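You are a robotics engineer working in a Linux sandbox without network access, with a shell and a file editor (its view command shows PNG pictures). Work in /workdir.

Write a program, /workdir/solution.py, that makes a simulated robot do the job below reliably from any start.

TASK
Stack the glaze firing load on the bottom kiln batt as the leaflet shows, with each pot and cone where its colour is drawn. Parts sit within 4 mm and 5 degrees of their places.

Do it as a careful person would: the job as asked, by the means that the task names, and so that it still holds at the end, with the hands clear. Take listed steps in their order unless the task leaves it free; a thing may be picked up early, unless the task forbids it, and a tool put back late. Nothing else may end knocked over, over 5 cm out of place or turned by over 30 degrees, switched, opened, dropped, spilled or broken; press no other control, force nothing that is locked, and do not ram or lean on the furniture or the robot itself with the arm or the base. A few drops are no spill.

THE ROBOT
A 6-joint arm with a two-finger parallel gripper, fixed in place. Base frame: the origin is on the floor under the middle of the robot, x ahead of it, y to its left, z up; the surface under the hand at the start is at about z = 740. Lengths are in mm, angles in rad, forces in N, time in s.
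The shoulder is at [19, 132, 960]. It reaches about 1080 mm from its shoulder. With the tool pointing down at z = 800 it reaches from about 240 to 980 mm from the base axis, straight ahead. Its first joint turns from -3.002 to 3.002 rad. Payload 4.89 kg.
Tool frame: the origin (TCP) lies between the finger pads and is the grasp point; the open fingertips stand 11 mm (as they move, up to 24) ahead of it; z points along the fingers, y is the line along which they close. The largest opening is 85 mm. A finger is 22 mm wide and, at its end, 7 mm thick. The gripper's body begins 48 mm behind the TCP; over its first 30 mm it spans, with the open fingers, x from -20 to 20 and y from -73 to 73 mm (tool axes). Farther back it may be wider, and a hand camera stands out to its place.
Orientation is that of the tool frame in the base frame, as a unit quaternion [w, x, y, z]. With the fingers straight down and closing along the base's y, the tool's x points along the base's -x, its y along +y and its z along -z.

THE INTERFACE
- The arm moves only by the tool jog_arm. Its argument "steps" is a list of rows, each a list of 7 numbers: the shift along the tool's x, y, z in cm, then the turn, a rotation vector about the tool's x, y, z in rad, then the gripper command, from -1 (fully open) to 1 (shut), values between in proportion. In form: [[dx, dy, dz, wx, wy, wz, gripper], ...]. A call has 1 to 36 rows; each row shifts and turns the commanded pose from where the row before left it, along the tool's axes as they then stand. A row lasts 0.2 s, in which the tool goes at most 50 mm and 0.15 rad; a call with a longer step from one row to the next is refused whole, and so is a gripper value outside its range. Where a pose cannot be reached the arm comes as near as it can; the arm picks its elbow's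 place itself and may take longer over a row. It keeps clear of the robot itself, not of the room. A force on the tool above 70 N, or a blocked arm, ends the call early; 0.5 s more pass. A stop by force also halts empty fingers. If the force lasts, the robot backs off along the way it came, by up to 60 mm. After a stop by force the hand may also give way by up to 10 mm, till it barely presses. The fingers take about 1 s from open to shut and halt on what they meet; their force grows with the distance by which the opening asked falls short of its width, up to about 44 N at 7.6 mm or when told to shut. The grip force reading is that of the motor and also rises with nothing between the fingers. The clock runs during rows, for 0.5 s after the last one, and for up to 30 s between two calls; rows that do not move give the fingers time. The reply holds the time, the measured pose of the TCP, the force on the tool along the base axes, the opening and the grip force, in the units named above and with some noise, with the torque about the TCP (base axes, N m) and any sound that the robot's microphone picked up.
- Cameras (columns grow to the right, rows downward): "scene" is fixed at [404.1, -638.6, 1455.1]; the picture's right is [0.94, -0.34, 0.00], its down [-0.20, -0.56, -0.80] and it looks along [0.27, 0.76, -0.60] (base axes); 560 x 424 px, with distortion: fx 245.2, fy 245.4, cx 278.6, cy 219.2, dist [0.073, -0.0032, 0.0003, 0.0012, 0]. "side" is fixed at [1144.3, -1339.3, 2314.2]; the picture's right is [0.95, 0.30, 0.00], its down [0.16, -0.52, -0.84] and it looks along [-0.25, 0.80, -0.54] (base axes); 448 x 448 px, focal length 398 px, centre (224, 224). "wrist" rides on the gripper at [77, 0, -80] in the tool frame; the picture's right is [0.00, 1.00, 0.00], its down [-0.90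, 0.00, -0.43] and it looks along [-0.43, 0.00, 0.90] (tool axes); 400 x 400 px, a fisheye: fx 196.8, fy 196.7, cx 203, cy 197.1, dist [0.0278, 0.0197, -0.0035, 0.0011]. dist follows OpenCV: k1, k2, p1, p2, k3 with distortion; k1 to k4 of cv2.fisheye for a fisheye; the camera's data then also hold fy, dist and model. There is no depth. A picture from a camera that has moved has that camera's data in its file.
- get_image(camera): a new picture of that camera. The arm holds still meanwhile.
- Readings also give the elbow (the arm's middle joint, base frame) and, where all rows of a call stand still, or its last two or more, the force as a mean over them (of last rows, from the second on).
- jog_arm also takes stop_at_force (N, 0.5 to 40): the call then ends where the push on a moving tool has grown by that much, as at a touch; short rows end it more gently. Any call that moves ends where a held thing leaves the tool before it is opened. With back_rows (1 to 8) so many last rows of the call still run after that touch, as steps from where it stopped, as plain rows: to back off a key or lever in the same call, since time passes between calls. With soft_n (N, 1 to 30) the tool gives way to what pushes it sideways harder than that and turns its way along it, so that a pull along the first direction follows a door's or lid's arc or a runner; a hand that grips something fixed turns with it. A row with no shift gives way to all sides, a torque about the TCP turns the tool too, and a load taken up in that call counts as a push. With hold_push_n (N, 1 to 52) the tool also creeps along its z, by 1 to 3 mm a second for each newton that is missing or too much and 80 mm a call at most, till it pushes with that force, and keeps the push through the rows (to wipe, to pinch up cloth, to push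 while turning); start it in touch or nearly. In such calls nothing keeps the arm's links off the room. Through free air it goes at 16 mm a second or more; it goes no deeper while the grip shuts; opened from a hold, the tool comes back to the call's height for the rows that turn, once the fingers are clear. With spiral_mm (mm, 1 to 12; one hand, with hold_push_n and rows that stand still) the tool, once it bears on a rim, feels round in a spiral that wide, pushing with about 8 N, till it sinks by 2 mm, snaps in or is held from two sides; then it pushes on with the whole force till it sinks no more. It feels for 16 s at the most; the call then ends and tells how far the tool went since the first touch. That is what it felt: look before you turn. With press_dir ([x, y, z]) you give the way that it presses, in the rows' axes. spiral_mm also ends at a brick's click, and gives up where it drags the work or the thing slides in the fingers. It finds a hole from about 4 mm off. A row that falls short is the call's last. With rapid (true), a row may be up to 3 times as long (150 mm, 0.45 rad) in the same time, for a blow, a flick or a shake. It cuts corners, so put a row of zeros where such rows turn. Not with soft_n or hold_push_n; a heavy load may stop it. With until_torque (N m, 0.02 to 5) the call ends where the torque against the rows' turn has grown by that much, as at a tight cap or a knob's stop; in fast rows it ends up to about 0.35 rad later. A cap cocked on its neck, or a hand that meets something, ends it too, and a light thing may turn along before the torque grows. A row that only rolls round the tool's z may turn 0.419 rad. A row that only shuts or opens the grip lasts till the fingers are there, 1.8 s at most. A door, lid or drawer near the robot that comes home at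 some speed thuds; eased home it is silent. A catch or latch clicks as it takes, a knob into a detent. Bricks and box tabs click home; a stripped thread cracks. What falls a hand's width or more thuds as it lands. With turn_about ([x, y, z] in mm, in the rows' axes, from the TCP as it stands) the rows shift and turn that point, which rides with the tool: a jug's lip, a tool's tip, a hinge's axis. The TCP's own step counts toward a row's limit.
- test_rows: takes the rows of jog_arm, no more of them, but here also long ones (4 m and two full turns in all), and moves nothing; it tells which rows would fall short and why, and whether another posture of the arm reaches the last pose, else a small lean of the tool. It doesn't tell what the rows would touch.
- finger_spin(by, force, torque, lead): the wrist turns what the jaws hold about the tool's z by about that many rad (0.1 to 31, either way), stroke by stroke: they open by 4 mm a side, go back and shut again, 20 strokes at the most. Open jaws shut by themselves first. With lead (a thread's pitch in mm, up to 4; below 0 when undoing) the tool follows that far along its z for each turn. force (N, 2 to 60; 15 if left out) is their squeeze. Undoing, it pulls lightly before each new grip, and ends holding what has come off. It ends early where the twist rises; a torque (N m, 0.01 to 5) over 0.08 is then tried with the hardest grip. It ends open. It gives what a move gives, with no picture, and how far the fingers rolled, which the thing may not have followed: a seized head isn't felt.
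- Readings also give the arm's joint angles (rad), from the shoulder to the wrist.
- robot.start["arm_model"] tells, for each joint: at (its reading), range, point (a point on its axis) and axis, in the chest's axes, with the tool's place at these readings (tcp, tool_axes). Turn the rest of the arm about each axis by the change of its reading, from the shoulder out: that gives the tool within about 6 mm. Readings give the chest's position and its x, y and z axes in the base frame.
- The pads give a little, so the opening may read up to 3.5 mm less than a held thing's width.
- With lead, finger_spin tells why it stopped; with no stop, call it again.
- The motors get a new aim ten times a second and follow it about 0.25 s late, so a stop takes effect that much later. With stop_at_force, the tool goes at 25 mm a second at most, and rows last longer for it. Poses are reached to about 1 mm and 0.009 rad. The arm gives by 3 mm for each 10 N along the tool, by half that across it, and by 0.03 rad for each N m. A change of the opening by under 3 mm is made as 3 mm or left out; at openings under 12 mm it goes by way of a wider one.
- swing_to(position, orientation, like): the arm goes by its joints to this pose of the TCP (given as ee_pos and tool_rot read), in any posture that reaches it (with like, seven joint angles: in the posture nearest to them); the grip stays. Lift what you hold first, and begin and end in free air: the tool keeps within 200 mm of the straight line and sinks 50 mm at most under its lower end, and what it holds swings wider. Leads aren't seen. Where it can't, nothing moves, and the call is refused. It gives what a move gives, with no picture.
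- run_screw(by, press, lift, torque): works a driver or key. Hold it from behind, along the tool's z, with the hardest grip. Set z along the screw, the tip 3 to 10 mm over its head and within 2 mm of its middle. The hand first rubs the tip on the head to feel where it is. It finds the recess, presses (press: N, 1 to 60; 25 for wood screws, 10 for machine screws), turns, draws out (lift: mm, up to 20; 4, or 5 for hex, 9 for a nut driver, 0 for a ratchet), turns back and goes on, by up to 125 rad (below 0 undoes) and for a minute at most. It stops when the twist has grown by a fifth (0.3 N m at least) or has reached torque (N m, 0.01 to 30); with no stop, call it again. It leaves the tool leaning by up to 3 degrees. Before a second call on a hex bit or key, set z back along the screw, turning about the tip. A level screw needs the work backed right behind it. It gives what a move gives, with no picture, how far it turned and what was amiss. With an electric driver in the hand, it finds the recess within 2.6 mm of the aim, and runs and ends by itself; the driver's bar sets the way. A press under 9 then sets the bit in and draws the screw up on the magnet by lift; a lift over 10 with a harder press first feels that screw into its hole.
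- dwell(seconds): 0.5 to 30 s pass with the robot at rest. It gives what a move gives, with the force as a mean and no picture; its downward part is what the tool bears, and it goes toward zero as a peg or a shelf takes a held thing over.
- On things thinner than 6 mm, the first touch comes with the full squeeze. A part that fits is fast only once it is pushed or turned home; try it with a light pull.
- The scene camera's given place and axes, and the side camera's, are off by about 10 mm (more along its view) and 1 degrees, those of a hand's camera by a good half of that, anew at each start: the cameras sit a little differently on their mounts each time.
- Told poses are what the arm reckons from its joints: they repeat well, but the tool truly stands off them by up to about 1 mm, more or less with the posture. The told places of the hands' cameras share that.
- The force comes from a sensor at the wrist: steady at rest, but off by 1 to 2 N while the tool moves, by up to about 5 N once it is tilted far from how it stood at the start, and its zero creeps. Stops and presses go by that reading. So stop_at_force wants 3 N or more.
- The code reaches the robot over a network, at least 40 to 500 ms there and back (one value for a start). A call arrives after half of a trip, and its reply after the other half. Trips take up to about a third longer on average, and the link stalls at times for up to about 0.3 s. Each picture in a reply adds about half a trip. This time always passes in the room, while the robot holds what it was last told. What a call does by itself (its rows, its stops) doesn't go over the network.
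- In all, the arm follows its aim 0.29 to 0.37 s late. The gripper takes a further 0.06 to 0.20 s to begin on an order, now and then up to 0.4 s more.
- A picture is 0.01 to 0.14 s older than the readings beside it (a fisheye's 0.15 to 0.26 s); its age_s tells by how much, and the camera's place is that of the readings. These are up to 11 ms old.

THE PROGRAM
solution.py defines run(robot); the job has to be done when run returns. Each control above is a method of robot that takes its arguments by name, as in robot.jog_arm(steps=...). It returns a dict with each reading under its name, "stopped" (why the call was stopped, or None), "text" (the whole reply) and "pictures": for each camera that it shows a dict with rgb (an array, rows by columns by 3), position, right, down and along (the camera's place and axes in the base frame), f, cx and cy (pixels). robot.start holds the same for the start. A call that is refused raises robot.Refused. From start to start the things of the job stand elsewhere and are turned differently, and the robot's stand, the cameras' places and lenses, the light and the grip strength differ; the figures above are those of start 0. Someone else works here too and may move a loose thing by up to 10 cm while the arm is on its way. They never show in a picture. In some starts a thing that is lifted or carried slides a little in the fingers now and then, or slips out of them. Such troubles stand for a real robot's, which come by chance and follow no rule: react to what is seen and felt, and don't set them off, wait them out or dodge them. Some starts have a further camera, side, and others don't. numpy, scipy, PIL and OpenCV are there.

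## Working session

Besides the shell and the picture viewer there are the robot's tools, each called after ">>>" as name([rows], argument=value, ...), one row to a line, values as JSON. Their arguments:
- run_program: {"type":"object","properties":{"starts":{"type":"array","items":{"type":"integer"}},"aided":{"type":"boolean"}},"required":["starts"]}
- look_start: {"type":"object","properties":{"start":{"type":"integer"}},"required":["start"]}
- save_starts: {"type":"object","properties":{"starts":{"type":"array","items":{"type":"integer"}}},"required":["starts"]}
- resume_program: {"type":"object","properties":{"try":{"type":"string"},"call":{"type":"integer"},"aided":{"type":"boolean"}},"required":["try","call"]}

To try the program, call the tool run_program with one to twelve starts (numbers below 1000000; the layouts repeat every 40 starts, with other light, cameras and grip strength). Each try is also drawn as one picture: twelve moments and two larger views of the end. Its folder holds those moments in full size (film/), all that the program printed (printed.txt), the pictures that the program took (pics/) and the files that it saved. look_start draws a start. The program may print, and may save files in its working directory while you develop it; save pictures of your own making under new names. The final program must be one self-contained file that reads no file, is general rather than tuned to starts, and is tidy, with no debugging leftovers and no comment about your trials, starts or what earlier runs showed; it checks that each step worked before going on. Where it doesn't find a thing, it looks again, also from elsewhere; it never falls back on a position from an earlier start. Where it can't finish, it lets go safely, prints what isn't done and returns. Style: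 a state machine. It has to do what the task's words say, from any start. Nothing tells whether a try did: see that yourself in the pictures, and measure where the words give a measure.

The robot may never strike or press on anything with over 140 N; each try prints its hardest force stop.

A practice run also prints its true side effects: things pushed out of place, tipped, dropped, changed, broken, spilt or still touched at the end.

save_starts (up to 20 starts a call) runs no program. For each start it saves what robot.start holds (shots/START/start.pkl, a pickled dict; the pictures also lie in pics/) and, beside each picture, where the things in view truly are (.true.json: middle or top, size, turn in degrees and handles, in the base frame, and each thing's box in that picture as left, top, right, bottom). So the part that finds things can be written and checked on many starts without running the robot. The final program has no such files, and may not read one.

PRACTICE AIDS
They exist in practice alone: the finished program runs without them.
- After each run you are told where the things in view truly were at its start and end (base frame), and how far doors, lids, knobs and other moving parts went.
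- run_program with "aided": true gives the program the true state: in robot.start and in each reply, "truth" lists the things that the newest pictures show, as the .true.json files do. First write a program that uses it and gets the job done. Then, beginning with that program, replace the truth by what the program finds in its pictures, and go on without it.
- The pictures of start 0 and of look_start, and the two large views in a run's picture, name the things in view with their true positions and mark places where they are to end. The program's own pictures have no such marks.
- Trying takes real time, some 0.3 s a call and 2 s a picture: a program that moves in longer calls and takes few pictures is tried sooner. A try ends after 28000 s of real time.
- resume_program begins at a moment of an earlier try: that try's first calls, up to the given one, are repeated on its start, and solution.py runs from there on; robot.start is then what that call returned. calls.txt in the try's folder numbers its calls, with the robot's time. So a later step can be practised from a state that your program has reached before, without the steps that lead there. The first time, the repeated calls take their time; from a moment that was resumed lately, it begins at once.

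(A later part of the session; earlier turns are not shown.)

```bash
cd /workdir; cat src/h_plan.py
```

```text
from g_search import *
# ---------------------------------------------------------------- keeping clear


@lru_cache(maxsize=None)
def hand_shape(opening):
    return Shape(hand_pieces(opening), spacing=5.0)


def arm_balls(q):
    """Centres and radii of balls that fill the arm, the gripper's body and the camera."""
    elbow, end, side, wrist, tool = arm_points(q)
    z, link = tool.R[:, 2], unit(wrist - end - WRIST_SIDE * side)
    shoulder, upper_arm = ARM_FOOT + UPPER_ARM_SIDE * side, elbow - ARM_FOOT
    rods = [(shoulder, shoulder + 0.75 * upper_arm, (73, 73), 16),
            (shoulder + 0.75 * upper_arm, shoulder + upper_arm, (75, 83), 8),
            (elbow + 15 * side, elbow + 170 * side, (71, 71), 7),
            (elbow + FOREARM_SIDE * side, end + FOREARM_SIDE * side, (69, 67), 18),
            (end, end + WRIST_SIDE * side, (60, 58), 7),
            (end + WRIST_SIDE * side - 20 * link, wrist, (58, 58), 7),
            (wrist - 20 * z, tool.p - 110 * z, (58, 44), 8),
            (tool.to_world((80, 0, -92)), tool.to_world((45, 0, -130)), (29, 29), 3)]
    return (np.vstack([np.linspace(a, b, count) for a, b, _, count in rods]),
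            np.concatenate([np.linspace(*radii, count) for _, _, radii, count in rods]))


class Room:
    """The things to keep clear of. With slack, the hand and the arm may come that much closer to them."""

    def __init__(self, bodies, slack=0.0):
        skins = [body.pose.to_world(body.shape.skin) for body in bodies]
        self.walls = [body for body in bodies if body.shape in (LEAFLET, FENCE)]
        self.slabs = [body for body in bodies if body.shape.radius > 70 and body not in self.walls]
        small = [skin for skin, body in zip(skins, bodies) if body.shape.radius <= 70]
        self.small = np.vstack([np.zeros((0, 3)), *small])
        self.cones = [body for body in bodies if body.shape is CONE]
        self.tree, self.slack = cKDTree(np.vstack([np.zeros((1, 3))] + skins)), slack

    def arm_gap(self, q):
        centres, radii = arm_balls(q)
        distances = self.tree.query(centres, distance_upper_bound=125)[0]
        stand = np.maximum(np.hypot(centres[:, 0], centres[:, 1]) - STAND_RADIUS, centres[:, 2] - STAND_TOP)
        return float((np.min([distances, stand, centres[:, 2] - TABLE_Z], axis=0) - radii).min())

    def gaps(self, body):
        """A body's distance from small things, from the leaflet or the fence, and from slabs or the table."""
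        near = self.small[np.abs(self.small - body.centre).max(1) < body.shape.radius + 15]
        skin = body.pose.to_world(body.shape.skin)
        low = skin[skin[:, 2] < max([TABLE_Z] + [slab.top for slab in self.slabs]) + 25]
        walls = [wall for wall in self.walls if wall.gap(body.centre) < body.shape.radius + 40]
        return (body.gap(near).min(initial=40.0),
                min([40.0] + [wall.gap(skin).min() for wall in walls]),
                min([skin[:, 2].min() - TABLE_Z] + [slab.gap(low).min(initial=40.0) for slab in self.slabs]))

    def tightness(self, tool, opening):
        """A cost for having the hand there: infinite if that is out of reach or touches something."""
        q = joints_for(tool, 0.03 * self.slack)
        arm = -np.inf if q is None else self.arm_gap(q) + self.slack
        if arm < 3:
            return np.inf
        hand = Body(hand_shape(round(opening)), tool)
        small, wall, slab = np.add(self.gaps(hand), self.slack)
        if small < 2 or wall < 5 or slab < 1:
            return np.inf
        cone = min([40.0] + [hand.gap(cone.pose.to_world(CONE.frame)).min() for cone in self.cones
                             if np.linalg.norm(cone.centre - tool.p) < 90])
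        return (2.0 * np.exp(-(small - 2) / 4) + 3.0 * np.exp(-(cone - 2) / 2.5) + 0.3 * np.exp(-slab)
                + 2.0 * np.exp(-(min(arm, wall) - 3) / 7) + 2.0 * np.exp(-(q[2] - JOINT_LOW[2]) / 0.15)
                + 0.5 * np.exp(-(JOINT_HIGH[5] - abs(q[5])) / 0.1))

    def column(self, tool, opening):
        """The cost of coming straight down to a pose."""
        cost = 0.0
        for rise in (0, 18, 45, 80):
            cost = max(cost, self.tightness(tool.shifted(rise * UP), opening))
            if cost == np.inf:
                break
        return cost


# ---------------------------------------------------------------- choosing a grip

EVERY_WAY = np.radians(np.arange(0, 360, 15))
LEANS = np.radians([0, 8, 16, 24, 32, 40, 50, 60, 75, 90, 105, 120, 135, 150, 180])
LET_GO, CONE_LET_GO = 12.0, 7.5

# A way to set the pads on a part, at a height and a place along the hand's heading. That spot lies at a depth
# from the fingertips or, without a depth, as high as their lowest corner and by toe towards that corner.
Way = namedtuple("Way", "cost height depth place toe", defaults=(None, 0.0, 7.0))

# For each kind: the headings of the hand, its greatest lean, the width, and the ways.
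GRIPS = {
    SETTERS: (EVERY_WAY, 0.9, 51.0, [Way(0.0, 2.0), Way(0.8, 4.5), Way(0.5, 2.0, toe=0.0), Way(1.5, 2.0, toe=-7.0)]),
    POTS: (EVERY_WAY, np.pi, 46.0, [Way(0.0, 39, 12), Way(0.5, 39, 6)]),
    PROPS: (EVERY_WAY, np.pi, 26.0, [Way(0.0, 48, 14), Way(0.3, 48, 5), Way(0.6, 57, 8), Way(0.8, 34, 5)]),
    SHELVES: (np.radians([90, 270]), 0.3, 31.5, [Way(0.0, -5.0, toe=0.0), Way(1.0, 1.5, toe=0.0)]),
    HOLDERS: (BOTH_WAYS, 0.9, 28.0, [Way(0.0, 2.0), Way(1.0, 6.0), Way(2.0, 9.5)]
              + [Way(abs(place - 6) / 20, 2.0, place=place) for place in (-42, -32, -18, 18, 32, 42)]),
    CONES: (np.radians([0, 60, 120, 180, 240, 300]), 0.9, 13.5, [Way(0.0, 15.0, toe=4.0), Way(1.0, 19.0)]),
}


class Grip:
    """A way to hold a part: hold is the part's pose in the tool frame.

    A rough grip only serves to put a part where it can be taken properly; it is given in a frame on the floor that
    the part lies on. Its fingers may come askew and turn the part about the upright as they shut.
    """

    def __init__(self, kind, yaw, lean, way, skew=0.0, floor=None, width=None):
        self.width, self.rough, self.skew = width or GRIPS[kind][2], floor is not None, abs(skew)
        self.opening = min((self.width + 22 * abs(np.sin(skew))) / np.cos(skew) + LET_GO + 2, 85.0)
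        self.let_go = self.opening if self.rough else self.width + (CONE_LET_GO if kind is CONES else LET_GO)
        self.cost = way.cost + 1.2 * min(abs(lean), 1.0) ** 1.5 + 2 * abs(skew) + 2 * self.rough
        self.cost += 4 * max(-lean, 0) * (kind is CONES and not self.rough)
        self.sort = (way, lean) if kind.period == ROUND and not self.rough else (way, lean, yaw)
        R, tip = tool_rotation(yaw, lean), fingertip(self.width)
        spot = way.place * heading(yaw * (not self.rough)) + way.height * UP
        if kind is CONES and not self.rough:
            spot += 2.25 * np.cos(3 * yaw) * heading(yaw - np.pi / 2)
        if way.depth is None:
            pad = R @ (way.toe * np.clip(lean / 0.45, -1, 1), 0, tip - 4)
            pad[2] = min((R @ (x, 0, tip))[2] for x in (-11, 11))
        else:
            pad = R @ (0, 0, tip - way.depth)
        tool, floor = Pose(R, spot - pad), floor or Pose()
        self.hold, self.approach = (floor @ tool).inv(), floor @ tool.turned((0, 0, skew), spot)


@lru_cache(maxsize=None)
def grips_for(kind):
    yaws, most_lean, _, ways = GRIPS[kind]
    leans = [sign * lean for lean in LEANS if lean <= most_lean for sign in ((1, -1) if 0 < lean < np.pi else (1,))]
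    return [Grip(kind, *choice) for choice in product(yaws, leans, ways)]


@lru_cache(maxsize=None)
def rough_grips_for(kind):
    """For a far holder, for a lying prop by its ends, and for a lying cone by the pads' corners."""
    skews = np.radians([0, 15, -15, 28, -28, 38, -38])
    if kind is PROPS:
        floor = Pose([(0, 0, 1), (1, 0, 0), (0, 1, 0)], (-13, 0, PROP.middle[2]))
        choices = product(BOTH_WAYS, np.radians([0, 12, -12, 24, -24, 34, -34]), [Way(0.5, 2.5, toe=0.0)])
        return [Grip(kind, *choice, floor=floor, width=2 * PROP.middle[2]) for choice in choices]
    if kind is CONES:
        faces = [Pose(np.column_stack([UP, np.cross(UP, down), -down]), 4.55 * down)
                 for down in map(heading, np.radians([90, 210, 330]))]
        ways = [Way(abs(place - 21) / 12, 1.3, place=place, toe=11.0) for place in (13, 21, 28, 35)]
        leans = np.radians([0, 22, -22, 35, -35, 45, -45, 55, -55])
        return [Grip(kind, *choice) for choice in product(BOTH_WAYS, leans, ways, skews, faces)]
    ways = [Way(abs(place) / 25, 2.0, place=place) for place in (-42, -30, -15, 0, 15, 30, 42)]
    choices = product(BOTH_WAYS, np.radians([24, -24, 34, -34, 44, -44]), ways, skews)
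    return [Grip(kind, yaw, lean, way, skew, Pose()) for yaw, lean, way, skew in choices
            if kind is HOLDERS and abs(way.place) + 26 * abs(np.sin(skew)) < 50]


def equivalents(kind, pose):
    """The poses in which a part of this kind would look the same."""
    turns = EVERY_WAY if kind.period == ROUND else np.arange(0, 2 * np.pi - 0.1, kind.period)
    return [pose @ flat_pose(0, 0, 0, turn) for turn in turns]


def levelled(part):
    """The part's pose; a round one is spun till its y axis lies level."""
    if part.kind.period != ROUND or part.pose.tilt < 0.05:
        return part.pose
    up = part.pose.R[2]
    return part.pose @ flat_pose(0, 0, 0, np.arctan2(up[1], up[0]))


def handy(tool):
    """Whether the fingers point downward and close about level."""
    return tool.R[2, 2] < -0.4 and abs(tool.R[2, 1]) < 0.6


def best_setting(kind, goal, grip, room, hold=None, roll=0.0):
    """The cheapest tool pose that puts a part in this grip at the goal, as (cost, tool)."""
    best = (np.inf, None)
    tools = [pose @ (hold or grip.hold).inv() for pose in equivalents(kind, goal)]
    joints = [joints_for(tool, 0.03 * room.slack) if handy(tool) else None for tool in tools]
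    options = [(0.15 * abs(q[5] - roll), tool) for q, tool in zip(joints, tools) if q is not None]
    for cost, tool in sorted(options, key=cost_of):
        if cost + 0.1 < best[0]:
            best = min(best, (cost + room.column(tool, grip.let_go), tool), key=cost_of)
    return best


def can_shut(part, grip, tool, room):
    """Whether the fingers, which reach farther as they shut, and the part that they turn keep clear of the room."""
    if any(room.tightness(tool, opening) == np.inf for opening in (grip.width, (grip.width + grip.opening) / 2)):
        return False
    before, after = (min(room.gaps(Body(part.shape, pose.shifted(3 * UP)))) for pose in (part.pose, tool @ grip.hold))
    return not grip.skew or after > min(1, before - 1)


def plan_move(part, goals, grips, others, shunned=()):
    """The cheapest grip that takes the part and sets it at one of the goals, which are given with their costs.

    Returns (cost, grip, tool at the part, goal).
    """
    here, pose = Room(others if part.kind is SHELVES else [*others, part]), levelled(part)
    there, shutting = Room([other for other in others if not rides_on(other, part)]), Room(others, 1.0)
    options, settings, best = [], {}, (np.inf, None, None, None)
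    for grip in grips:
        tool = pose @ grip.approach
        if handy(tool) and joints_for(tool) is not None:
            options.append((grip.cost + 3 * abs(tool.R[2, 1]) + 1.5 * shunned.count(grip), grip, tool))
    for cost, grip, tool in sorted(options, key=cost_of):
        if cost + 0.8 * min(map(cost_of, settings.values()), default=0.0) + 0.15 > best[0]:
            break
        if cost + settings.get(grip.sort, [0.0])[0] < best[0]:
            cost += here.column(tool, grip.opening)
            if cost < best[0] and can_shut(part, grip, tool, shutting):
                if grip.sort not in settings:
                    settings[grip.sort] = min([(extra + best_setting(part.kind, goal, grip, there)[0], goal)
                                               for extra, goal in goals], key=cost_of, default=(np.inf, None))
                best = min(best, (cost + settings[grip.sort][0], grip, tool, settings[grip.sort][1]), key=cost_of)
    return best


# ---------------------------------------------------------------- sliding a part that no grip fits

# The shut fingertips in a part's hollow, on its top or behind it. They come down at spot, given in the part's frame,
# go down by press from the touch, and move by play before the part follows.
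Hook = namedtuple("Hook", "spot press play opening hold", defaults=(0.8, 3.0, 1.0, None))
HOOK_TURNS, HOOK_LEANS, QUARTERS = np.arange(-0.5, 0.6, 0.125), np.arange(0.45, 0.9, 0.08), np.arange(4) * np.pi / 2
DRAW_TURNS, PUSH_TURNS = np.radians(np.arange(-100, 101, 25)), np.radians(np.arange(-20, 21, 10))
DRAW_LENGTHS = (12, 20, 30, 40, 55, 70, 90, 115, 140)


def lies(part):
    return part.kind in (POTS, PROPS, CONES) and abs(part.pose.R[2, 2]) < 0.5


def hook_spots(part, x, out):
    """The points to set the fingertips on, with their costs; on a holder they lie by the hole at x."""
    pose, up = part.pose, part.pose.R[:, 2]
    if part.kind is SETTERS:
        return [(0.0, pose.p + SETTER_FLOOR * up - 10 * out), (1.0, pose.p + 10.8 * up - 23 * out)]
    hole = pose.to_world((x, 0, HOLDER_THICK))
    return [(0.0, hole - 5 * up), (1.0, hole - 2 * up - 4.5 * out), (1.6, hole + x / 2.9 * pose.R[:, 0])]


def pulls(part):
    """Ways to draw a setter or the holder towards the robot: where along it, the hooks and the directions."""
    for x, _ in CONE_SPOTS[::2] if part.kind is HOLDERS else CONE_SPOTS[1:2]:
        out, hooks = azimuth_of(part.pose.to_world((x, 0, 0))), []
        for (cost, spot), turn, lean, back in product(hook_spots(part, x, heading(out)), HOOK_TURNS, HOOK_LEANS,
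                                                      BOTH_WAYS):
            R = tool_rotation(out + turn + back, lean, out + turn)
            edge = R @ (-11 * np.sign(R[2, 0]), 0, fingertip(0))
            hooks.append((cost + abs(turn) + abs(lean - 0.6), Hook(part.pose.to_local(spot)), Pose(R, spot - edge)))
        yield x, hooks, [(0.4 * abs(turn), -heading(out + turn)) for turn in DRAW_TURNS]


def pushes(part):
    """The same for pushing a lying part along its axis. A cone doesn't roll, so it may also be pushed sideways."""
    skin, axis = part.pose.to_world(part.shape.skin) - part.centre, np.arctan2(*part.pose.R[1::-1, 2])
    for yaw in axis + QUARTERS[::1 if part.kind is CONES else 2]:
        way, hooks = heading(yaw), []
        rear = np.array([*part.centre[:2], part.bottom]) + (skin @ way).min() * way
        for aside, rise, lean, turn in product((0, 5, -5), (0, 5), (0.0, 0.25, 0.5), QUARTERS):
            play = 5 + 5 * abs(np.sin(turn))
            spot = rear - (11 + play) * way + aside * np.cross(UP, way) + rise * UP
            R = tool_rotation(yaw + turn, lean, azimuth_of(spot))
            tip = R @ (0, 0, fingertip(0)) - (np.abs(R[2, :2]) @ (11, 8) + 2) * UP
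            hook = Hook(part.pose.to_local(spot), -1.0, play)
            hooks.append(((abs(aside) + rise + play) / 5 + lean, hook, Pose(R, spot - tip)))
        yield 0.0, hooks, [(2 * abs(turn), heading(yaw + turn)) for turn in PUSH_TURNS]


def trailed(pose, x, draw, length):
    """Where a part gets to when it is drawn by its middle, or at x; then it trails like a cart of that length."""
    if not x:
        return pose.shifted(draw)
    for _ in range(10):
        hook = pose.to_world((x, 0, 0)) + draw / 10
        axis = np.sign(x) * (hook - pose.to_world((x - np.sign(x) * length, 0, 0)))
        pose = flat_pose(*hook, np.arctan2(axis[1], axis[0])) @ flat_pose(-x, 0, 0)
    return pose


def hardness(part, room):
    """A quick measure of how hard it is to take a part. Where no grip fits, it goes by the reach."""
    best, pose = 8 + max(reach_of(part.pose.p) - 850, 0) / 10, levelled(part)
    for grip in (rough_grips_for if part.kind is CONES else grips_for)(part.kind)[::2]:
        tool = pose @ grip.approach
        if grip.cost < best and handy(tool) and abs(tool.R[2, 1]) < 0.3:
            best = min(best, grip.cost + room.tightness(tool, grip.opening))
    return best


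def plan_drag(part, others):
    """The cheapest way to slide a part to where it is easier to take. Returns (cost, hook, tool at the part, goal)."""
    room, options, best = Room(others), [], (np.inf, None, None, None)
    if not (lies(part) or (part.kind in (HOLDERS, SETTERS) and part.pose.tilt < 0.5)):
        return best
    foot = part.bottom if lies(part) else part.pose.p[2]
    under = [slab for slab in room.slabs if slab.beside(part.centre) < 30 and abs(slab.top - foot) < 6]
    floor = max((slab.top for slab in under), default=TABLE_Z)
    start = part.pose if lies(part) else flat_pose(*part.pose.p[:2], floor, part.pose.yaw)
    landing, higher = Room([*others, part]) if lies(part) else room, Room([one for one in others if one.top > foot + 5])

    def margins(pose):
        """From small things, from the leaflet, from slabs, and of the part's middle from the edge of its slab."""
        body = Body(part.shape, pose.shifted(3 * UP))
        return *room.gaps(body), max((-slab.beside(body.centre) for slab in under), default=40.0)

    needed = np.minimum((14, 14, 1, 35), np.subtract(margins(start), 1))
    for x, hooks, ways in (pushes if lies(part) else pulls)(part):
        hooks = [(cost, landing.column(tool, 0), hook, tool) for cost, hook, tool in hooks]
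        hooks = sorted((hook for hook in hooks if hook[1] < np.inf), key=lambda hook: sum(hook[:2]))
        for cost, way in ways if hooks else []:
            for length in DRAW_LENGTHS:
                goal, *extremes = (trailed(start, x, length * way, cart) for cart in (130, 85, 900))
                if np.any(np.min([margins(pose) for pose in extremes], axis=0) < needed):
                    break
                free = min(higher.tree.query(pose.to_world(part.shape.skin))[0].min() for pose in extremes)
                pushed = max(-np.sign(x) * length * way @ start.R[:, 0] - 20, 0)
                extra = length / 40 + pushed / 20 + 8 * np.exp(-free / 12) + hardness(part.copy(goal), room)
                options.append((cost + extra, hooks, length * way, goal))
    for extra, hooks, draw, goal in sorted(options, key=cost_of):
        for cost, tightness, hook, tool in hooks:
            if extra + cost + 2 * tightness < best[0]:
                end = tool.shifted(draw + hook.play * unit(draw))
                way = [room.tightness(pose, 0) for pose in straight(tool, end)]
                cost += 2 * max(tightness, *way, room.column(end, 0))
                best = min(best, (extra + cost, hook, tool, goal), key=cost_of)
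    return best


# ---------------------------------------------------------------- routes and places to look from

CRUISING_Z = BOARD_Z + 80.0
SIDE_STEPS = np.vstack([ring(35, 10, count=8), ring(80, 20, count=8)])


def swing(a, b):
    """The poses on the way from a to b when all joints turn evenly."""
    first, last = joints_for(a, 0.12), joints_for(b, 0.12)
    count = int(max(apart(a, b)[0] / 18, np.abs(last - first).max() / 0.08)) + 1
    return [arm_points(q)[4] for q in np.linspace(first, last, count + 1)[1:-1]] + [b]


def raised(tool, height):
    """The pose lifted to a height, and drawn in if that is needed to reach it."""
    inward = unit((ARM_FOOT - tool.p) * LEVEL_PART)
    for back in range(0, 260, 20):
        pose = tool.shifted(max(0.0, height - tool.p[2]) * UP + back * inward)
        if joints_for(pose, 0.12) is not None:
            return pose
    return None


def find_route(start, goal, room, opening, load=None):
    """A clear way, as low as may be: up, round by the joints and down, if need be by steps aside. Else None."""

    def gaps(tool):
        q = joints_for(tool, 0.12)
        if q is None:
            return np.full(4, -np.inf)
        around = room.gaps(Body(hand_shape(round(opening)), tool))
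        if load:
            around = np.minimum(around, room.gaps(Body(load[0], tool @ load[1])))
        return np.array([room.arm_gap(q), *around])

    def clear(path):
        return all(np.all(gaps(pose) >= needed) for pose in path)

    def way_up(tool, height, steps):
        for foot in [tool, *map(tool.shifted, steps)]:
            top = raised(foot, height)
            path = top and [tool, *(straight(tool, foot) if foot is not tool else []), *straight(foot, top)]
            if path and clear(path):
                return path
        return None

    needed = np.minimum([8, 15, 15, 15], np.minimum(gaps(start), gaps(goal)) - 1.5)
    hanging = max(tool.p[2] - Body(load[0], tool @ load[1]).bottom for tool in (start, goal)) if load else 24.0
    for steps, lift in product(([], SIDE_STEPS), (0, 30, 60, 100, 160, 240, 330)):
        height = max(min(start.p[2], goal.p[2]), CRUISING_Z + hanging) + lift
        up = way_up(start, height, steps)
        down = up and way_up(goal, height, steps)
        across = down and swing(up[-1], down[-1])
        if across and clear(across):
            return up[1:] + across + down[-2::-1]
    return None


def vantages(arm, point, distance, bodies, seen_from=(), facing=None):
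    """Poses that show a point, from another side than the given eyes did; the best first."""
    room, mount, out = Room(bodies), arm.camera.mount, azimuth_of(point)
    screens = [body for body in bodies if body.gap(point) > 8]
    options = []
    for yaw in EVERY_WAY:
        for lean, towards in ((0, 0), (0.3, out), (0.55, out), (0.35, yaw)):
            R = tool_rotation(yaw, lean, towards)
            for back, farther in ((0, 0), (0, 70), (70, 0), (140, 0), (0, 160)):
                eye = point - R @ mount.R[:, 2] * (distance + farther) - back * heading(out)
                tool = Pose(R, eye - R @ mount.p)
                q = joints_for(tool) if min(eye[2], tool.p[2]) > 865 and reach_of(tool.p) > LEAST_REACH else None
                if q is not None:
                    cost = 0.6 * lean + (back + farther) / 90 + np.abs(q - arm.joints) @ [0.5, 0.3, 0.3, 0.2, 0.3, 0.2]
                    for old in seen_from:
                        cost += 2.5 * np.exp(-(angle_between(eye - point, old - point) / 0.5) ** 2)
                    cost += 0 if facing is None else 4 * angle_between(eye - point, facing) ** 2
                    heapq.heappush(options, (cost, len(options), False, tool, eye))
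    while options and options[0][0] < np.inf:
        cost, index, checked, tool, eye = heapq.heappop(options)
        if checked:
            yield tool
        elif not Body(hand_shape(85), tool).hides(point[None], eye, 12)[0]:
            cost += 2 * room.tightness(tool, 85) + 3 * any(body.hides(point[None], eye)[0] for body in screens)
            heapq.heappush(options, (cost, index, True, tool, eye))
```

```bash
cd /workdir; cat src/k_job.py
```

```text
from j_bench import *
# ---------------------------------------------------------------- the job

OVERVIEW_HEIGHT, OVERVIEW_REACH = 1130.0, 640.0
OVERVIEW_TURNS = np.radians([(-15, 90), (20, 90), (55, 90), (40, -90), (5, -90), (-25, -90)])
SURVEY_AIMS = [(-440, -150), (-420, -290), (-280, -290), (-290, -150), (-140, -290),
               (140, -290), (280, -290), (290, -150), (420, -290), (440, -150)]
HOVER, SIGHTING, SQUEEZE, TOUCH, PUSH = 70.0, 32.0, 7.0, 4.0, 10.0
PROBES = [(0, 0), (0, 0), (1.3, 0), (-1.3, 0), (0, 1.1), (0, -1.1), (2.6, 0), (-2.6, 0),
          (1.3, 1.5), (1.3, -1.5), (-1.3, 1.5), (-1.3, -1.5), (3.9, 0), (-3.9, 0), (0, 2.3), (0, -2.3)]
MOST_TROUBLES, MOST_SURVEYS, MOST_INSPECTIONS = 30, 7, 4


class State(Enum):
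    OVERVIEW, CALIBRATE, READ, SURVEY, CHOOSE, LOCATE, DRAG, PICK, NUDGE, CARRY, PLACE, RELEASE, CHECK = range(13)
    INSPECT, SEEK, RECOVER, PUT_BACK, FINISH, END = range(13, 19)


class Move:
    """A part's way to its place or, without one, to a spot where it is put aside."""

    def __init__(self, part, place, grip, tool, goal):
        self.part, self.place, self.grip, self.tool, self.goal = part, place, grip, tool, goal
        self.hold, self.former_holds, self.slides = grip.hold, [], 0
        self.short = bool(place) and stands_near(part, goal)

    @property
    def sinks(self):
        return self.place.sinks if self.place else 0.0


class Job:
    """The state machine. Each state is a method that returns the next state."""

    def __init__(self, robot):
        self.arm, self.bench, self.move = Arm(robot), None, None
        self.views, self.shunned = [], []
        self.troubles, self.surveys, self.stuck = 0, 0, 0
        self.step, self.inspections = None, []
        self.amiss, self.just_searched = None, False

    def run(self):
        state = State.OVERVIEW
        while state is not State.END:
            note("==", state.name)  #dev
            try:
                state = getattr(self, state.name.lower())()
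            except (Trouble, np.linalg.LinAlgError) as trouble:
                print(f"{state.name.lower()}: {trouble}")
                self.troubles += 1
                if state is State.FINISH:
                    state = State.END
                else:
                    state = State.RECOVER if self.troubles < MOST_TROUBLES + 4 else State.FINISH

    # ---- helpers

    @property
    def held(self):
        return self.move.part if self.move and self.move.part.held else None

    @property
    def grip_holds(self):
        return self.arm.width > self.arm.opening + 2.0

    def check_grip(self):
        if not self.grip_holds:
            raise Trouble(f"the {self.move.part.kind.name} has left the fingers")

    def travel(self, goal, opening=None):
        """Go to a pose by a clear way, with the fingers going to an opening. Returns whether there was a way."""
        arm, held = self.arm, self.held
        route = find_route(arm.tool, goal, Room(self.bench.obstacles(held)), max(arm.width, opening or 0),
                           held and (held.shape, self.move.hold))
        if route:
            arm.opening = opening or arm.opening
            arm.follow(route)
        return bool(route)

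    def look_at(self, point, distance, seen_from=(), facing=None):
        """A view of a point, or None if there is no place to look from."""
        poses = islice(vantages(self.arm, point, distance, self.bench.obstacles(), seen_from, facing), 0, 12, 4)
        return self.arm.look() if any(self.travel(pose, 85) for pose in poses) else None

    def look_round(self, point, distance, count):
        views = []
        for _ in range(count):
            views += filter(None, [self.look_at(point, distance, [view.place.p for view in views])])
        if not views:
            raise Trouble("there is no place to look from")
        return views

    def sight_base(self, view):
        """Bring the goal up to date with where its base stands."""
        move, bench = self.move, self.bench
        if move.place:
            if not bench.track(bench.only(move.place.base), [view]):
                self.amiss = move.goal.p
                raise Trouble(f"the {move.place.base.name} isn't where it was")
            move.goal = bench.goal(move.place)

    def sight_load(self):
        """Look where the held part sits in the fingers. Returns whether it has kept its place there."""
        move, view = self.move, self.arm.look()
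        self.check_grip()
        part, expected = move.part, view.tool @ move.hold
        seen = find_in_hand(part, view, [*move.former_holds, move.hold], self.bench.things(part))
        note("in hand", seen.give is FIRM, view.tool.to_local(seen.centre) - move.hold.to_world(part.shape.middle), (view.tool.R.T @ rotvec(seen.pose.R @ expected.R.T))[1] * 57.3, seen.support, seen.seen, self.arm.width)  #dev
        if seen.give is SLID:
            move.former_holds.append(move.hold)
        part.pose, move.hold = seen.pose, view.tool.inv() @ seen.pose
        self.sight_base(view)
        snap(view, [part] + ([self.bench.only(move.place.base)] if move.place else []), self.bench.things())  #dev
        shift, swing = apart(expected, seen.pose)
        return shift < 5 and swing < 0.08

    def setting(self):
        """The tool pose that sets the held part at its goal."""
        move = self.move
        return stood_at(move.part.kind, self.arm.tool @ move.hold, move.goal) @ move.hold.inv()

    def offset(self):
        """From the goal to where the held part is."""
        return (self.arm.tool @ self.move.hold).p - self.move.goal.p

    # ---- getting to know the bench

    def overview(self):
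        arm = self.arm
        arm.line(arm.tool.shifted(max(0.0, OVERVIEW_HEIGHT - arm.tool.p[2]) * UP), 1.0, 0)
        for azimuth, turn in OVERVIEW_TURNS + 0.15 * self.troubles:
            spot = (ARM_FOOT + OVERVIEW_REACH * heading(azimuth))[:2]
            arm.follow(swing(arm.tool, Pose(tool_rotation(azimuth + turn), [*spot, OVERVIEW_HEIGHT])))
            self.views.append(arm.look())
        plates = find_plates(self.views, arm.camera)
        if plates is None:
            raise Trouble("the batt and the shelf weren't found")
        arm.camera.calibrated = True
        for view in self.views:
            view.forget()
        leaflet = find_leaflet(self.views, plates)
        if leaflet is None:
            raise Trouble("the leaflet wasn't found")
        self.bench = Bench(plates, leaflet)
        note("plates", plates[0].pose, plates[1].pose, leaflet.pose, plates[0].support, plates[1].support, leaflet.support)  #dev
        return State.CALIBRATE

    def calibrate(self):
        plates, camera = self.bench.plates(), self.arm.camera
        self.views += self.look_round(plates[0].centre, 200, 4)
        fit(plates, self.views, (4, 3, 2), others=[self.bench.leaflet], camera=camera)
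        for plate in plates:
            reseat(plate, nearest_views(self.views, plate.centre, 5))
        fit(plates, self.views, (3, 2, 1.5, 1.5), others=[self.bench.leaflet], camera=camera)
        fit([self.bench.leaflet], self.views)
        camera.cast = colour_cast(plates, self.views)
        for view in self.views:
            view.forget()
        note("plates", plates[0].pose, plates[1].pose, self.bench.leaflet.pose, plates[0].support, plates[1].support, self.arm.camera.error * [1, 1, 1, 57, 57, 57], camera.cast)  #dev
        return State.READ

    def read_spots(self, spots, half_width, seen_from):
        """The colours at spots of the leaflet, in a close view of their own."""
        leaflet = self.bench.leaflet
        for _ in range(2):
            view = self.look_at(leaflet.pose.to_world((*np.mean(spots, 0), 0)), 200, seen_from, leaflet.pose.R[:, 2])
            if view:
                seen_from.append(view.place.p)
                page = Body(LEAFLET, leaflet.pose, NEARLY)
                fit([page], [view])
                snap(view, [page], [])  #dev
                colours = drawn_colours(view, page, spots, half_width)
                if colours is not None and page.support > 0.3:
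                    return colours
        raise Trouble("the leaflet can't be seen well")

    def read(self):
        lower_eyes, upper_eyes = [], []
        for _ in range(3):
            lower = self.read_spots(DRAWN_LOWER_POTS, 3.0, lower_eyes)
            upper = self.read_spots(DRAWN_UPPER_POTS + DRAWN_CONES, 0.7, upper_eyes)
            pots, cones = name_pots(np.vstack([lower, upper[:2]]), self.arm.camera.cast), name_cones(upper[2:])
            note("read", pots, cones, upper[2:])  #dev
            if pots and cones:
                self.bench.places = places_for(pots, cones)
                return State.SURVEY
        raise Trouble("the leaflet's colours aren't plain")

    def survey(self):
        """Look over the whole bench; each time from a little elsewhere."""
        bench, views, first = self.bench, [], not self.bench.fixtures
        aside = (0, 130, -40, 60)[self.surveys % 4]
        self.surveys += 1
        for x, y in SURVEY_AIMS:
            point = bench.area.to_world((x + np.sign(x) * max(aside, 0), y + aside, BOARD_Z))
            views += filter(None, [self.look_at(point, 270, [view.place.p for view in views[-2:]])])
        frame, size = bench.area @ flat_pose(0, -180, 0), (1200, 720)
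        if first:
            views, self.views = views + self.views, []
            fit(bench.plates(), views, others=[bench.leaflet], camera=self.arm.camera)
            note("camera", self.arm.camera.error * [1, 1, 1, 57, 57, 57], *[p.pose for p in bench.plates()])  #dev
            bench.boards = find_boards(views, frame, size, bench.things())
            bench.fixtures = [Body(BATTENS, bench.only(SHELVES).pose)]
            note("boards", *[(b.pose, b.support) for b in bench.boards])  #dev
        else:
            frame, size = bench.area @ flat_pose(0, -50, 0), (1400, 1000)
        bench.scan(views, frame, size)
        if first:
            bench.add_rack()
        return State.CHOOSE

    def seek(self):
        """Look closely round the spot where something is amiss; over the whole bench if that doesn't clear it up."""
        bench = self.bench
        point = np.array([*self.amiss[:2], max(bench.floors(self.amiss, 0)) + 15])
        self.troubles, self.amiss = self.troubles + 1, None
        views = self.look_round(point, 250, 3)
        if any(plate.kind is BATTS and plate.beside(point) < 70 for plate in bench.plates()):
            bench.review(views)
        bench.scan(views, flat_pose(*point[:2], 0), (380, 380))
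        self.just_searched = True
        return State.SURVEY if bench.lacking() and self.surveys < 4 else State.CHOOSE

    # ---- moving one part

    def choose(self):
        bench, self.move = self.bench, None
        places, batt_known = bench.open_places(), any(plate.kind is BATTS for plate in bench.plates())
        pairs = [(place, part) for place in places for part in bench.loose() if batt_known and place.takes(part)]
        for place, part in pairs:
            if part.give is STANDING and sits_at(part, bench.goal(place), min(place.tolerance, CLOSE_SHIFT)):
                bench.fill(place, part)
                return State.CHOOSE
        missing = (places and not pairs) or not batt_known
        if self.troubles > MOST_TROUBLES or self.stuck > 3 or (missing and self.surveys >= MOST_SURVEYS):
            self.step = GIVEN_UP
            return State.INSPECT if batt_known and GIVEN_UP not in self.inspections else State.FINISH
        if missing:
            return State.SURVEY
        before, self.step = self.step, places[0].step if places else DONE
        due = self.step in (SHELF_STEP, DONE) and self.step != before
        if due and self.inspections.count(self.step) < MOST_INSPECTIONS:
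            return State.INSPECT
        if not places:
            return State.FINISH
        pairs.sort(key=lambda pair: self.urgency(*pair))
        blockers = [bench.blockers(part, bench.goal(place)) for place, part in pairs]
        self.move = (self.unshelving() or self.early_move(places)
                     or self.direct_move([pair for pair, others in zip(pairs, blockers) if not others])
                     or (self.move_aside(blockers[0][0]) if blockers[0] else self.move_aside(*pairs[0][::-1])))
        self.stuck = 0 if self.move else self.stuck + 1
        if not self.move:
            place, part = pairs[0]
            self.amiss = part.centre
            if self.stuck == 1 and part.give is not STANDING:
                bench.empty_spots.append(part.centre)
            raise Trouble(f"there is no grip for {place}")
        return State.LOCATE

    def urgency(self, place, part):
        """Parts that lie on the batt come first, then upright ones, and of those the nearest."""
        on_batt = self.bench.only(BATTS).beside(part.centre) < 0
        return not on_batt, part.pose.tilt > 0.7, np.linalg.norm(part.pose.p - self.bench.goal(place).p)

    def unshelving(self):
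        """A move that takes a badly seated shelf off the load, which is then inspected anew. Else None."""
        bench = self.bench
        for part in bench.loose():
            if part.kind is SHELVES and bench.only(BATTS).beside(part.centre) < 30:
                self.step = None
                return self.move_aside(part)
        return None

    def early_move(self, places):
        """Pots on the shelf may bar the arm's way to a far holder: a move that fetches it nearer first, or None."""
        bench = self.bench
        pots = [Body(POT, bench.goal(place)) for place in places if place.kind is POTS and place.base is SHELVES]
        place = next(place for place in bench.places if place.kind is HOLDERS)
        holder = next((part for part in bench.loose() if place.takes(part)), None)
        if holder is None or len(pots) < len(SHELF_POT_SPOTS):
            return None
        cost = plan_move(holder, [(0.0, bench.goal(place))], grips_for(HOLDERS), bench.obstacles(holder) + pots)[0]
        note("look ahead", cost)  #dev
        return self.move_aside(holder, place) if cost > 4 else None

    def direct_move(self, pairs):
        """An easy move of one of the parts to its place, else the least hard one, else None."""
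        bench, best = self.bench, (np.inf, None)
        for place, part in pairs:
            cost, *plan = plan_move(part, [(0.0, bench.goal(place))], grips_for(part.kind), bench.obstacles(part),
                                    self.shunned)
            note("plan", place, part.pose, cost, plan[0] and (*plan[0].sort[0][1:], *plan[0].sort[1:], joints_for(plan[1])))  #dev
            best = min(best, (cost, (part, place, *plan)), key=cost_of)
            if cost < 5:
                break
        return best[1] and Move(*best[1])

    def move_aside(self, part, place=None):
        """A move that gets a part out of the way, or to a spot from which it can go to its place. Else None."""
        others, grips = self.bench.obstacles(part), grips_for(part.kind)
        goals = [(plan_move(part.copy(pose), [(0.0, self.bench.goal(place))], grips, others)[0] if place else 0.0, pose)
                 for pose in self.bench.resting_poses(part)]
        goals = [(min(cost, 20.0), pose) for cost, pose in goals]
        cost, *plan = plan_move(part, goals, grips + rough_grips_for(part.kind), others, self.shunned)
        note("plan aside", part.kind.name, cost, plan[0] and (*plan[0].sort[0][1:], *plan[0].sort[1:], plan[0].rough, plan[0].opening, joints_for(plan[1]), plan[2]))  #dev
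        if cost == np.inf or (part.kind is HOLDERS and plan[0].skew > 0.3):
            drag = plan_drag(part, others)
            cost, *plan = drag if drag[0] < np.inf else (cost, *plan)
            note("plan drag", drag[0], drag[1] and (drag[1].spot, drag[2], joints_for(drag[2]), drag[3]))  #dev
        return Move(part, None, *plan) if cost < np.inf else None

    def locate(self):
        """From above the part, see that it and its neighbours are still there, and aim exactly."""
        move, bench = self.move, self.bench
        part, hover = move.part, move.tool.shifted(HOVER * UP)
        self.shunned.append(move.grip)
        wide = Room(bench.obstacles()).tightness(hover, 85) < 2
        if not ((wide and self.travel(hover, 85)) or self.travel(hover, move.grip.opening)):
            raise Trouble(f"there is no clear way to the {part.kind.name}")
        self.shunned.pop()
        self.amiss, view = part.centre, self.arm.look()
        seen = settle(part.copy(give=standing_give(part)), [view], bench.things(part))
        there = seen.support > 0.2 and seen.match > 0.2
        found = there and seen.support > 0.35 and np.linalg.norm(seen.centre - part.centre) < 5
        shares = [colour_inside(other, [view], bench.things(other)) for other in bench.loose()
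                  if np.linalg.norm(other.centre - part.centre) < 170]
        moved = any(len(share) > 25 and np.mean(share) < 0.15 for share in shares)
        note("locate", seen.centre - part.centre, seen.support, seen.match, seen.seen, [np.mean(s) for s in shares if len(s) > 25])  #dev
        snap(view, [seen], bench.things(part))  #dev
        if not there:
            bench.empty_spots += [part.centre] * self.just_searched
        if (moved or not found) and not (self.just_searched and there):
            return State.SEEK
        if right_way_round(seen, [view], bench.things(part)) is not seen.pose:
            part.pose, self.amiss = right_way_round(seen, [view], bench.things(part)), None
            raise Trouble("the prop lies the other way round")
        if found:
            pose = stood_at(part.kind, part.pose, seen.pose)
            move.tool, part.pose = pose @ part.pose.inv() @ move.tool, pose
        if move.short:
            self.sight_base(view)
        self.just_searched = False
        return State.DRAG if isinstance(move.grip, Hook) else State.PICK

    def drag(self):
        """With the shut fingertips, draw or push a part that no grip fits to where one does."""
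        move, arm = self.move, self.arm
        arm.set_opening(move.grip.opening)
        arm.line(move.tool.shifted((HOVER - 10) * UP), still=1)
        touched = arm.feel([move.tool.shifted((HOVER - 20) * UP), move.tool.shifted(-2 * UP)], TOUCH, 10)
        note("hooked", move.tool.inv() @ arm.tool, arm.tool.p - move.tool.p, arm.force)  #dev
        if arm.leant or arm.tool.p[2] > move.tool.p[2] + 6:
            raise Trouble(f"the fingertips didn't get down to the {move.part.kind.name} freely")
        draw = (move.goal.to_world(move.grip.spot) - move.part.pose.to_world(move.grip.spot)) * LEVEL_PART
        arm.feel([arm.tool.shifted(draw + move.grip.play * unit(draw) - touched * move.grip.press * UP)], PUSH)
        note("dragged", bool(arm.stopped), arm.tool.p - move.tool.p, arm.force)  #dev
        move.part.pose, self.amiss = move.goal, move.goal.p
        arm.line(arm.tool.shifted(HOVER * UP), still=0)
        return State.SEEK

    def pick(self):
        move, arm = self.move, self.arm
        part, grip, arm.opening = move.part, move.grip, move.grip.opening
        self.shunned.append(grip)
        arm.line(move.tool.shifted((HOVER - 10) * UP), still=1)
        to_floor = 3.0 * (part.kind is CONES and grip.rough)
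        arm.feel([move.tool.shifted((HOVER - 20) * UP), move.tool.shifted(-to_floor * UP)], 6.0)
        if arm.leant or arm.tool.p[2] > move.tool.p[2] + 3:
            raise Trouble(f"the hand didn't get down to the {part.kind.name} freely")
        arm.set_opening(grip.width - SQUEEZE)
        note("gripped", move.tool.inv() @ arm.tool, arm.force, arm.width, arm.grip_force)  #dev
        if part.kind is CONES and not grip.rough:
            self.square_up()
        if not (self.grip_holds or grip.rough):
            self.bench.empty_spots.append(part.centre)
        if not self.grip_holds or arm.width > (grip.opening - 4 if grip.rough else grip.width + 2.5):
            raise Trouble(f"the fingers shut to {arm.width:.0f} mm on the {part.kind.name}")
        move.hold = grip.hold.shifted(arm.tool.to_local(move.tool.p) * [1, 0, 1])
        if move.short:
            self.shunned.pop()
            return State.NUDGE
        if arm.feel([arm.tool.shifted(20 * UP)], 20.0) and self.grip_holds:
            arm.feel([move.tool], TOUCH)
            raise Trouble(f"the {part.kind.name} is caught")
        part.held, self.amiss = True, None
        self.shunned.pop()
        self.check_grip()
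        arm.line(arm.tool.shifted((HOVER - 20) * UP), still=0)
        return State.CARRY

    def square_up(self):
        """A cone that is caught by two edges reads too wide; turn the fingers till a pad lies flat on it."""
        move, arm, way = self.move, self.arm, 1
        for _ in range(4):
            width, pose = arm.width, move.part.pose
            twist = np.pi / 6 - np.arccos(min(width / CONE_SIDE, 1))
            if twist < 0.045 or width > CONE_SIDE + 1:
                return
            move.part.pose = pose @ flat_pose(0, 0, 0, way * twist)
            move.tool = move.part.pose @ pose.inv() @ move.tool
            arm.set_opening(move.grip.width + 7)
            arm.feel([move.tool], 6.0)
            arm.set_opening(move.grip.width - SQUEEZE)
            note("squared", way * twist * 57.3, arm.width)  #dev
            way = way if arm.width < width else -way

    def nudge(self):
        """Slide a part that stands close to its place into it, with what it bears."""
        for _ in range(3):
            tool = self.setting().shifted(0.5 * UP)
            if np.linalg.norm(self.offset()[:2]) < 0.45 and apart(self.arm.tool, tool)[1] < 0.012:
                break
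            self.arm.feel([tool], TOUCH, 20)
        note("nudged", self.offset())  #dev
        return State.RELEASE

    def carry(self):
        move = self.move
        room, goal = Room(self.bench.obstacles(move.part), 2.0), move.goal.shifted(4.0 * move.grip.rough * UP)
        _, tool = best_setting(move.part.kind, goal, move.grip, room, move.hold, self.arm.joints[5])
        if tool is None:
            raise Trouble(f"the {move.part.kind.name} can't be set down in this grip")
        self.check_grip()
        if not self.travel(tool.shifted((move.sinks + (60 if move.grip.skew else SIGHTING)) * UP)):
            raise Trouble(f"there is no clear way for the {move.part.kind.name}")
        self.check_grip()
        return State.PLACE

    def place(self):
        move, arm = self.move, self.arm
        if not (move.grip.skew or self.sight_load()) and move.slides < 3:
            move.slides += 1
            return State.CARRY
        if move.sinks > 7:
            self.insert()
            return State.RELEASE
        tool = self.setting()
        arm.feel([tool.shifted(rise * UP) for rise in (move.sinks + 18, move.sinks + 6, -6)], TOUCH, 10)
        note("touch", bool(arm.stopped), self.offset(), arm.force)  #dev
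        self.check_grip()
        if self.offset()[2] > 2.5 and move.slides < 2:
            move.slides += 1
            arm.line(arm.tool.shifted(12 * UP))
            return State.PLACE
        if self.offset()[2] > 10 and not move.grip.skew:
            raise Trouble(f"the {move.part.kind.name} met something on its way down")
        return State.RELEASE

    def release(self):
        move, arm = self.move, self.arm
        pose = arm.tool @ move.hold
        arm.set_opening(move.grip.let_go)
        self.bench.shift(move.part, pose.shifted((move.goal.p[2] - pose.p[2]) * UP))
        move.part.held, self.amiss = False, move.part.centre
        arm.line(arm.tool.shifted(HOVER * UP))
        return State.CHECK

    def insert(self):
        """Lower the part into or over its seat. Where it meets the rim, look again and probe, mostly along the pads."""
        move, arm = self.move, self.arm
        for index, (ahead, aside) in enumerate(PROBES):
            if index in (0, 1, 2, 8):
                arm.line(self.setting().shifted((move.sinks + (SIGHTING if index in (1, 8) else 6)) * UP))
                self.sight_load()
                if apart(arm.tool, self.setting())[1] > 0.012:
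                    arm.line(self.setting().shifted((move.sinks + 6) * UP), still=1)
            across = arm.tool.R[:, 1] * LEVEL_PART
            for _ in range(2):
                height = self.push_in(ahead * np.cross(across, UP) + aside * across)
                if height < 0.42 * move.sinks:
                    return
                arm.jog([arm.tool.shifted(max(2.0, move.sinks + 3 - height) * UP)])
                if height > move.sinks - 1.2:
                    break
            if height > move.sinks + 3.5 and index > 1:
                break
        raise Trouble(f"the {move.part.kind.name} doesn't go home")

    def push_in(self, probe):
        """Bring the held part down, so far beside its goal. Returns how high over the goal it stops."""
        move, arm = self.move, self.arm
        for _ in range(3):
            shift = probe + (move.sinks + 3) * UP - self.offset()
            if np.linalg.norm(shift[:2]) < 0.45:
                break
            arm.jog([arm.tool.shifted(max(shift[2], 0) * UP), arm.tool.shifted(shift)], 1)
        arm.feel([arm.tool.shifted(-(self.offset()[2] + 5) * UP)], TOUCH if move.part.kind is CONES else PUSH, 30)
        note("probe", 0, bool(arm.stopped), self.offset(), arm.force)  #dev
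        self.check_grip()
        return self.offset()[2]

    def check(self):
        """See that the part that was let go stands where it should. A cone's turn is left to the inspection."""
        move, bench = self.move, self.bench
        part, view = move.part, self.arm.look()
        self.sight_base(view)
        give = UNTURNED if part.kind is CONES and move.place else STANDING
        seen = settle(part.copy(stood_at(part.kind, part.pose, move.goal), give), [view], bench.things(part))
        note("check", move.goal.inv() @ seen.pose, seen.support, seen.seen)  #dev
        snap(view, [seen], bench.things(part))  #dev
        if seen.support < 0.35:
            return State.SEEK
        part.pose, part.give, self.amiss = seen.pose, STANDING if seen.pose.tilt < 0.1 else LOOSE, None
        if move.place:
            move.place.tries += 1
            if sits_at(part, move.goal, move.place.tolerance):
                bench.fill(move.place, part)
                return State.CHOOSE
        self.troubles += 1 if move.place else 0.5
        return State.CHOOSE

    def inspect(self):
        """Look the load over: before the shelf hides its lower level, and at the end, done or not."""
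        bench = self.bench
        self.inspections.append(self.step)
        self.amiss = bench.only(BATTS).centre + (95 if bench.shelved() else 20) * UP
        views = self.look_round(self.amiss, 220, 3)
        if any(place.part for place in bench.places if place.kind is CONES):
            views += self.look_round(bench.only(HOLDERS).centre + 25 * UP, 150, 3)
        if not bench.review(views):
            return State.SEEK
        self.amiss = None
        return State.CHOOSE

    # ---- when things go wrong, and the end

    def recover(self):
        """Get the hand free and clear, then look at what is amiss."""
        arm, move, held = self.arm, self.move, self.held
        if not (self.bench and self.bench.places):
            return State.FINISH if self.troubles > 3 else State.READ if self.bench else State.OVERVIEW
        if held and self.grip_holds:
            arm.line(arm.tool.shifted(20 * UP), still=0)
            if move.place:
                self.shunned.append(move.grip)
                held.pose, self.step = arm.tool @ move.hold, None
                room = Room(self.bench.obstacles(held))
                for goal in self.bench.resting_poses(held):
                    if best_setting(held.kind, goal, move.grip, room, move.hold)[1] is not None:
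                        move.place, move.goal = None, goal
                        return State.CARRY
            return State.PUT_BACK
        if held:
            self.amiss = arm.tool.p
            self.bench.forget(held)
        self.move = None
        if move:
            arm.set_opening(max(arm.opening, move.grip.opening))
            arm.line(arm.tool.shifted(np.clip(move.tool.p[2] + HOVER - arm.tool.p[2], 25, HOVER) * UP), still=0)
        return State.CHOOSE if self.amiss is None else State.SEEK

    def put_back(self):
        """Set the held part down where it came from."""
        arm, move = self.arm, self.move
        if not self.travel(move.tool.shifted(40 * UP)):
            raise Trouble(f"there is no clear way back for the {move.part.kind.name}")
        arm.feel([move.tool.shifted(-3 * UP)], TOUCH, 15)
        move.part.pose = arm.tool @ move.hold
        arm.set_opening(move.grip.opening)
        move.part.held, self.amiss = False, move.part.centre
        arm.line(arm.tool.shifted(HOVER * UP), still=0)
        return State.SEEK

    def finish(self):
        """Say what isn't done, let go of what may still be held, and take the hand clear."""
        arm, places = self.arm, self.bench.places if self.bench else []
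        for place in places:
            if not place.part:
                print("Not done:", place)
        if not places:
            print("Not done: nothing was stacked.")
        if self.held:
            arm.feel([Pose(arm.tool.R, [*arm.tool.p[:2], TABLE_Z])], TOUCH)
            arm.set_opening(self.move.grip.opening)
        arm.line(raised(arm.tool, OVERVIEW_HEIGHT - 80) or arm.tool, 1.0)
        if places and all(place.part for place in places):
            print("The load is stacked.")
        return State.END


def run(robot):
    Job(robot).run()
```

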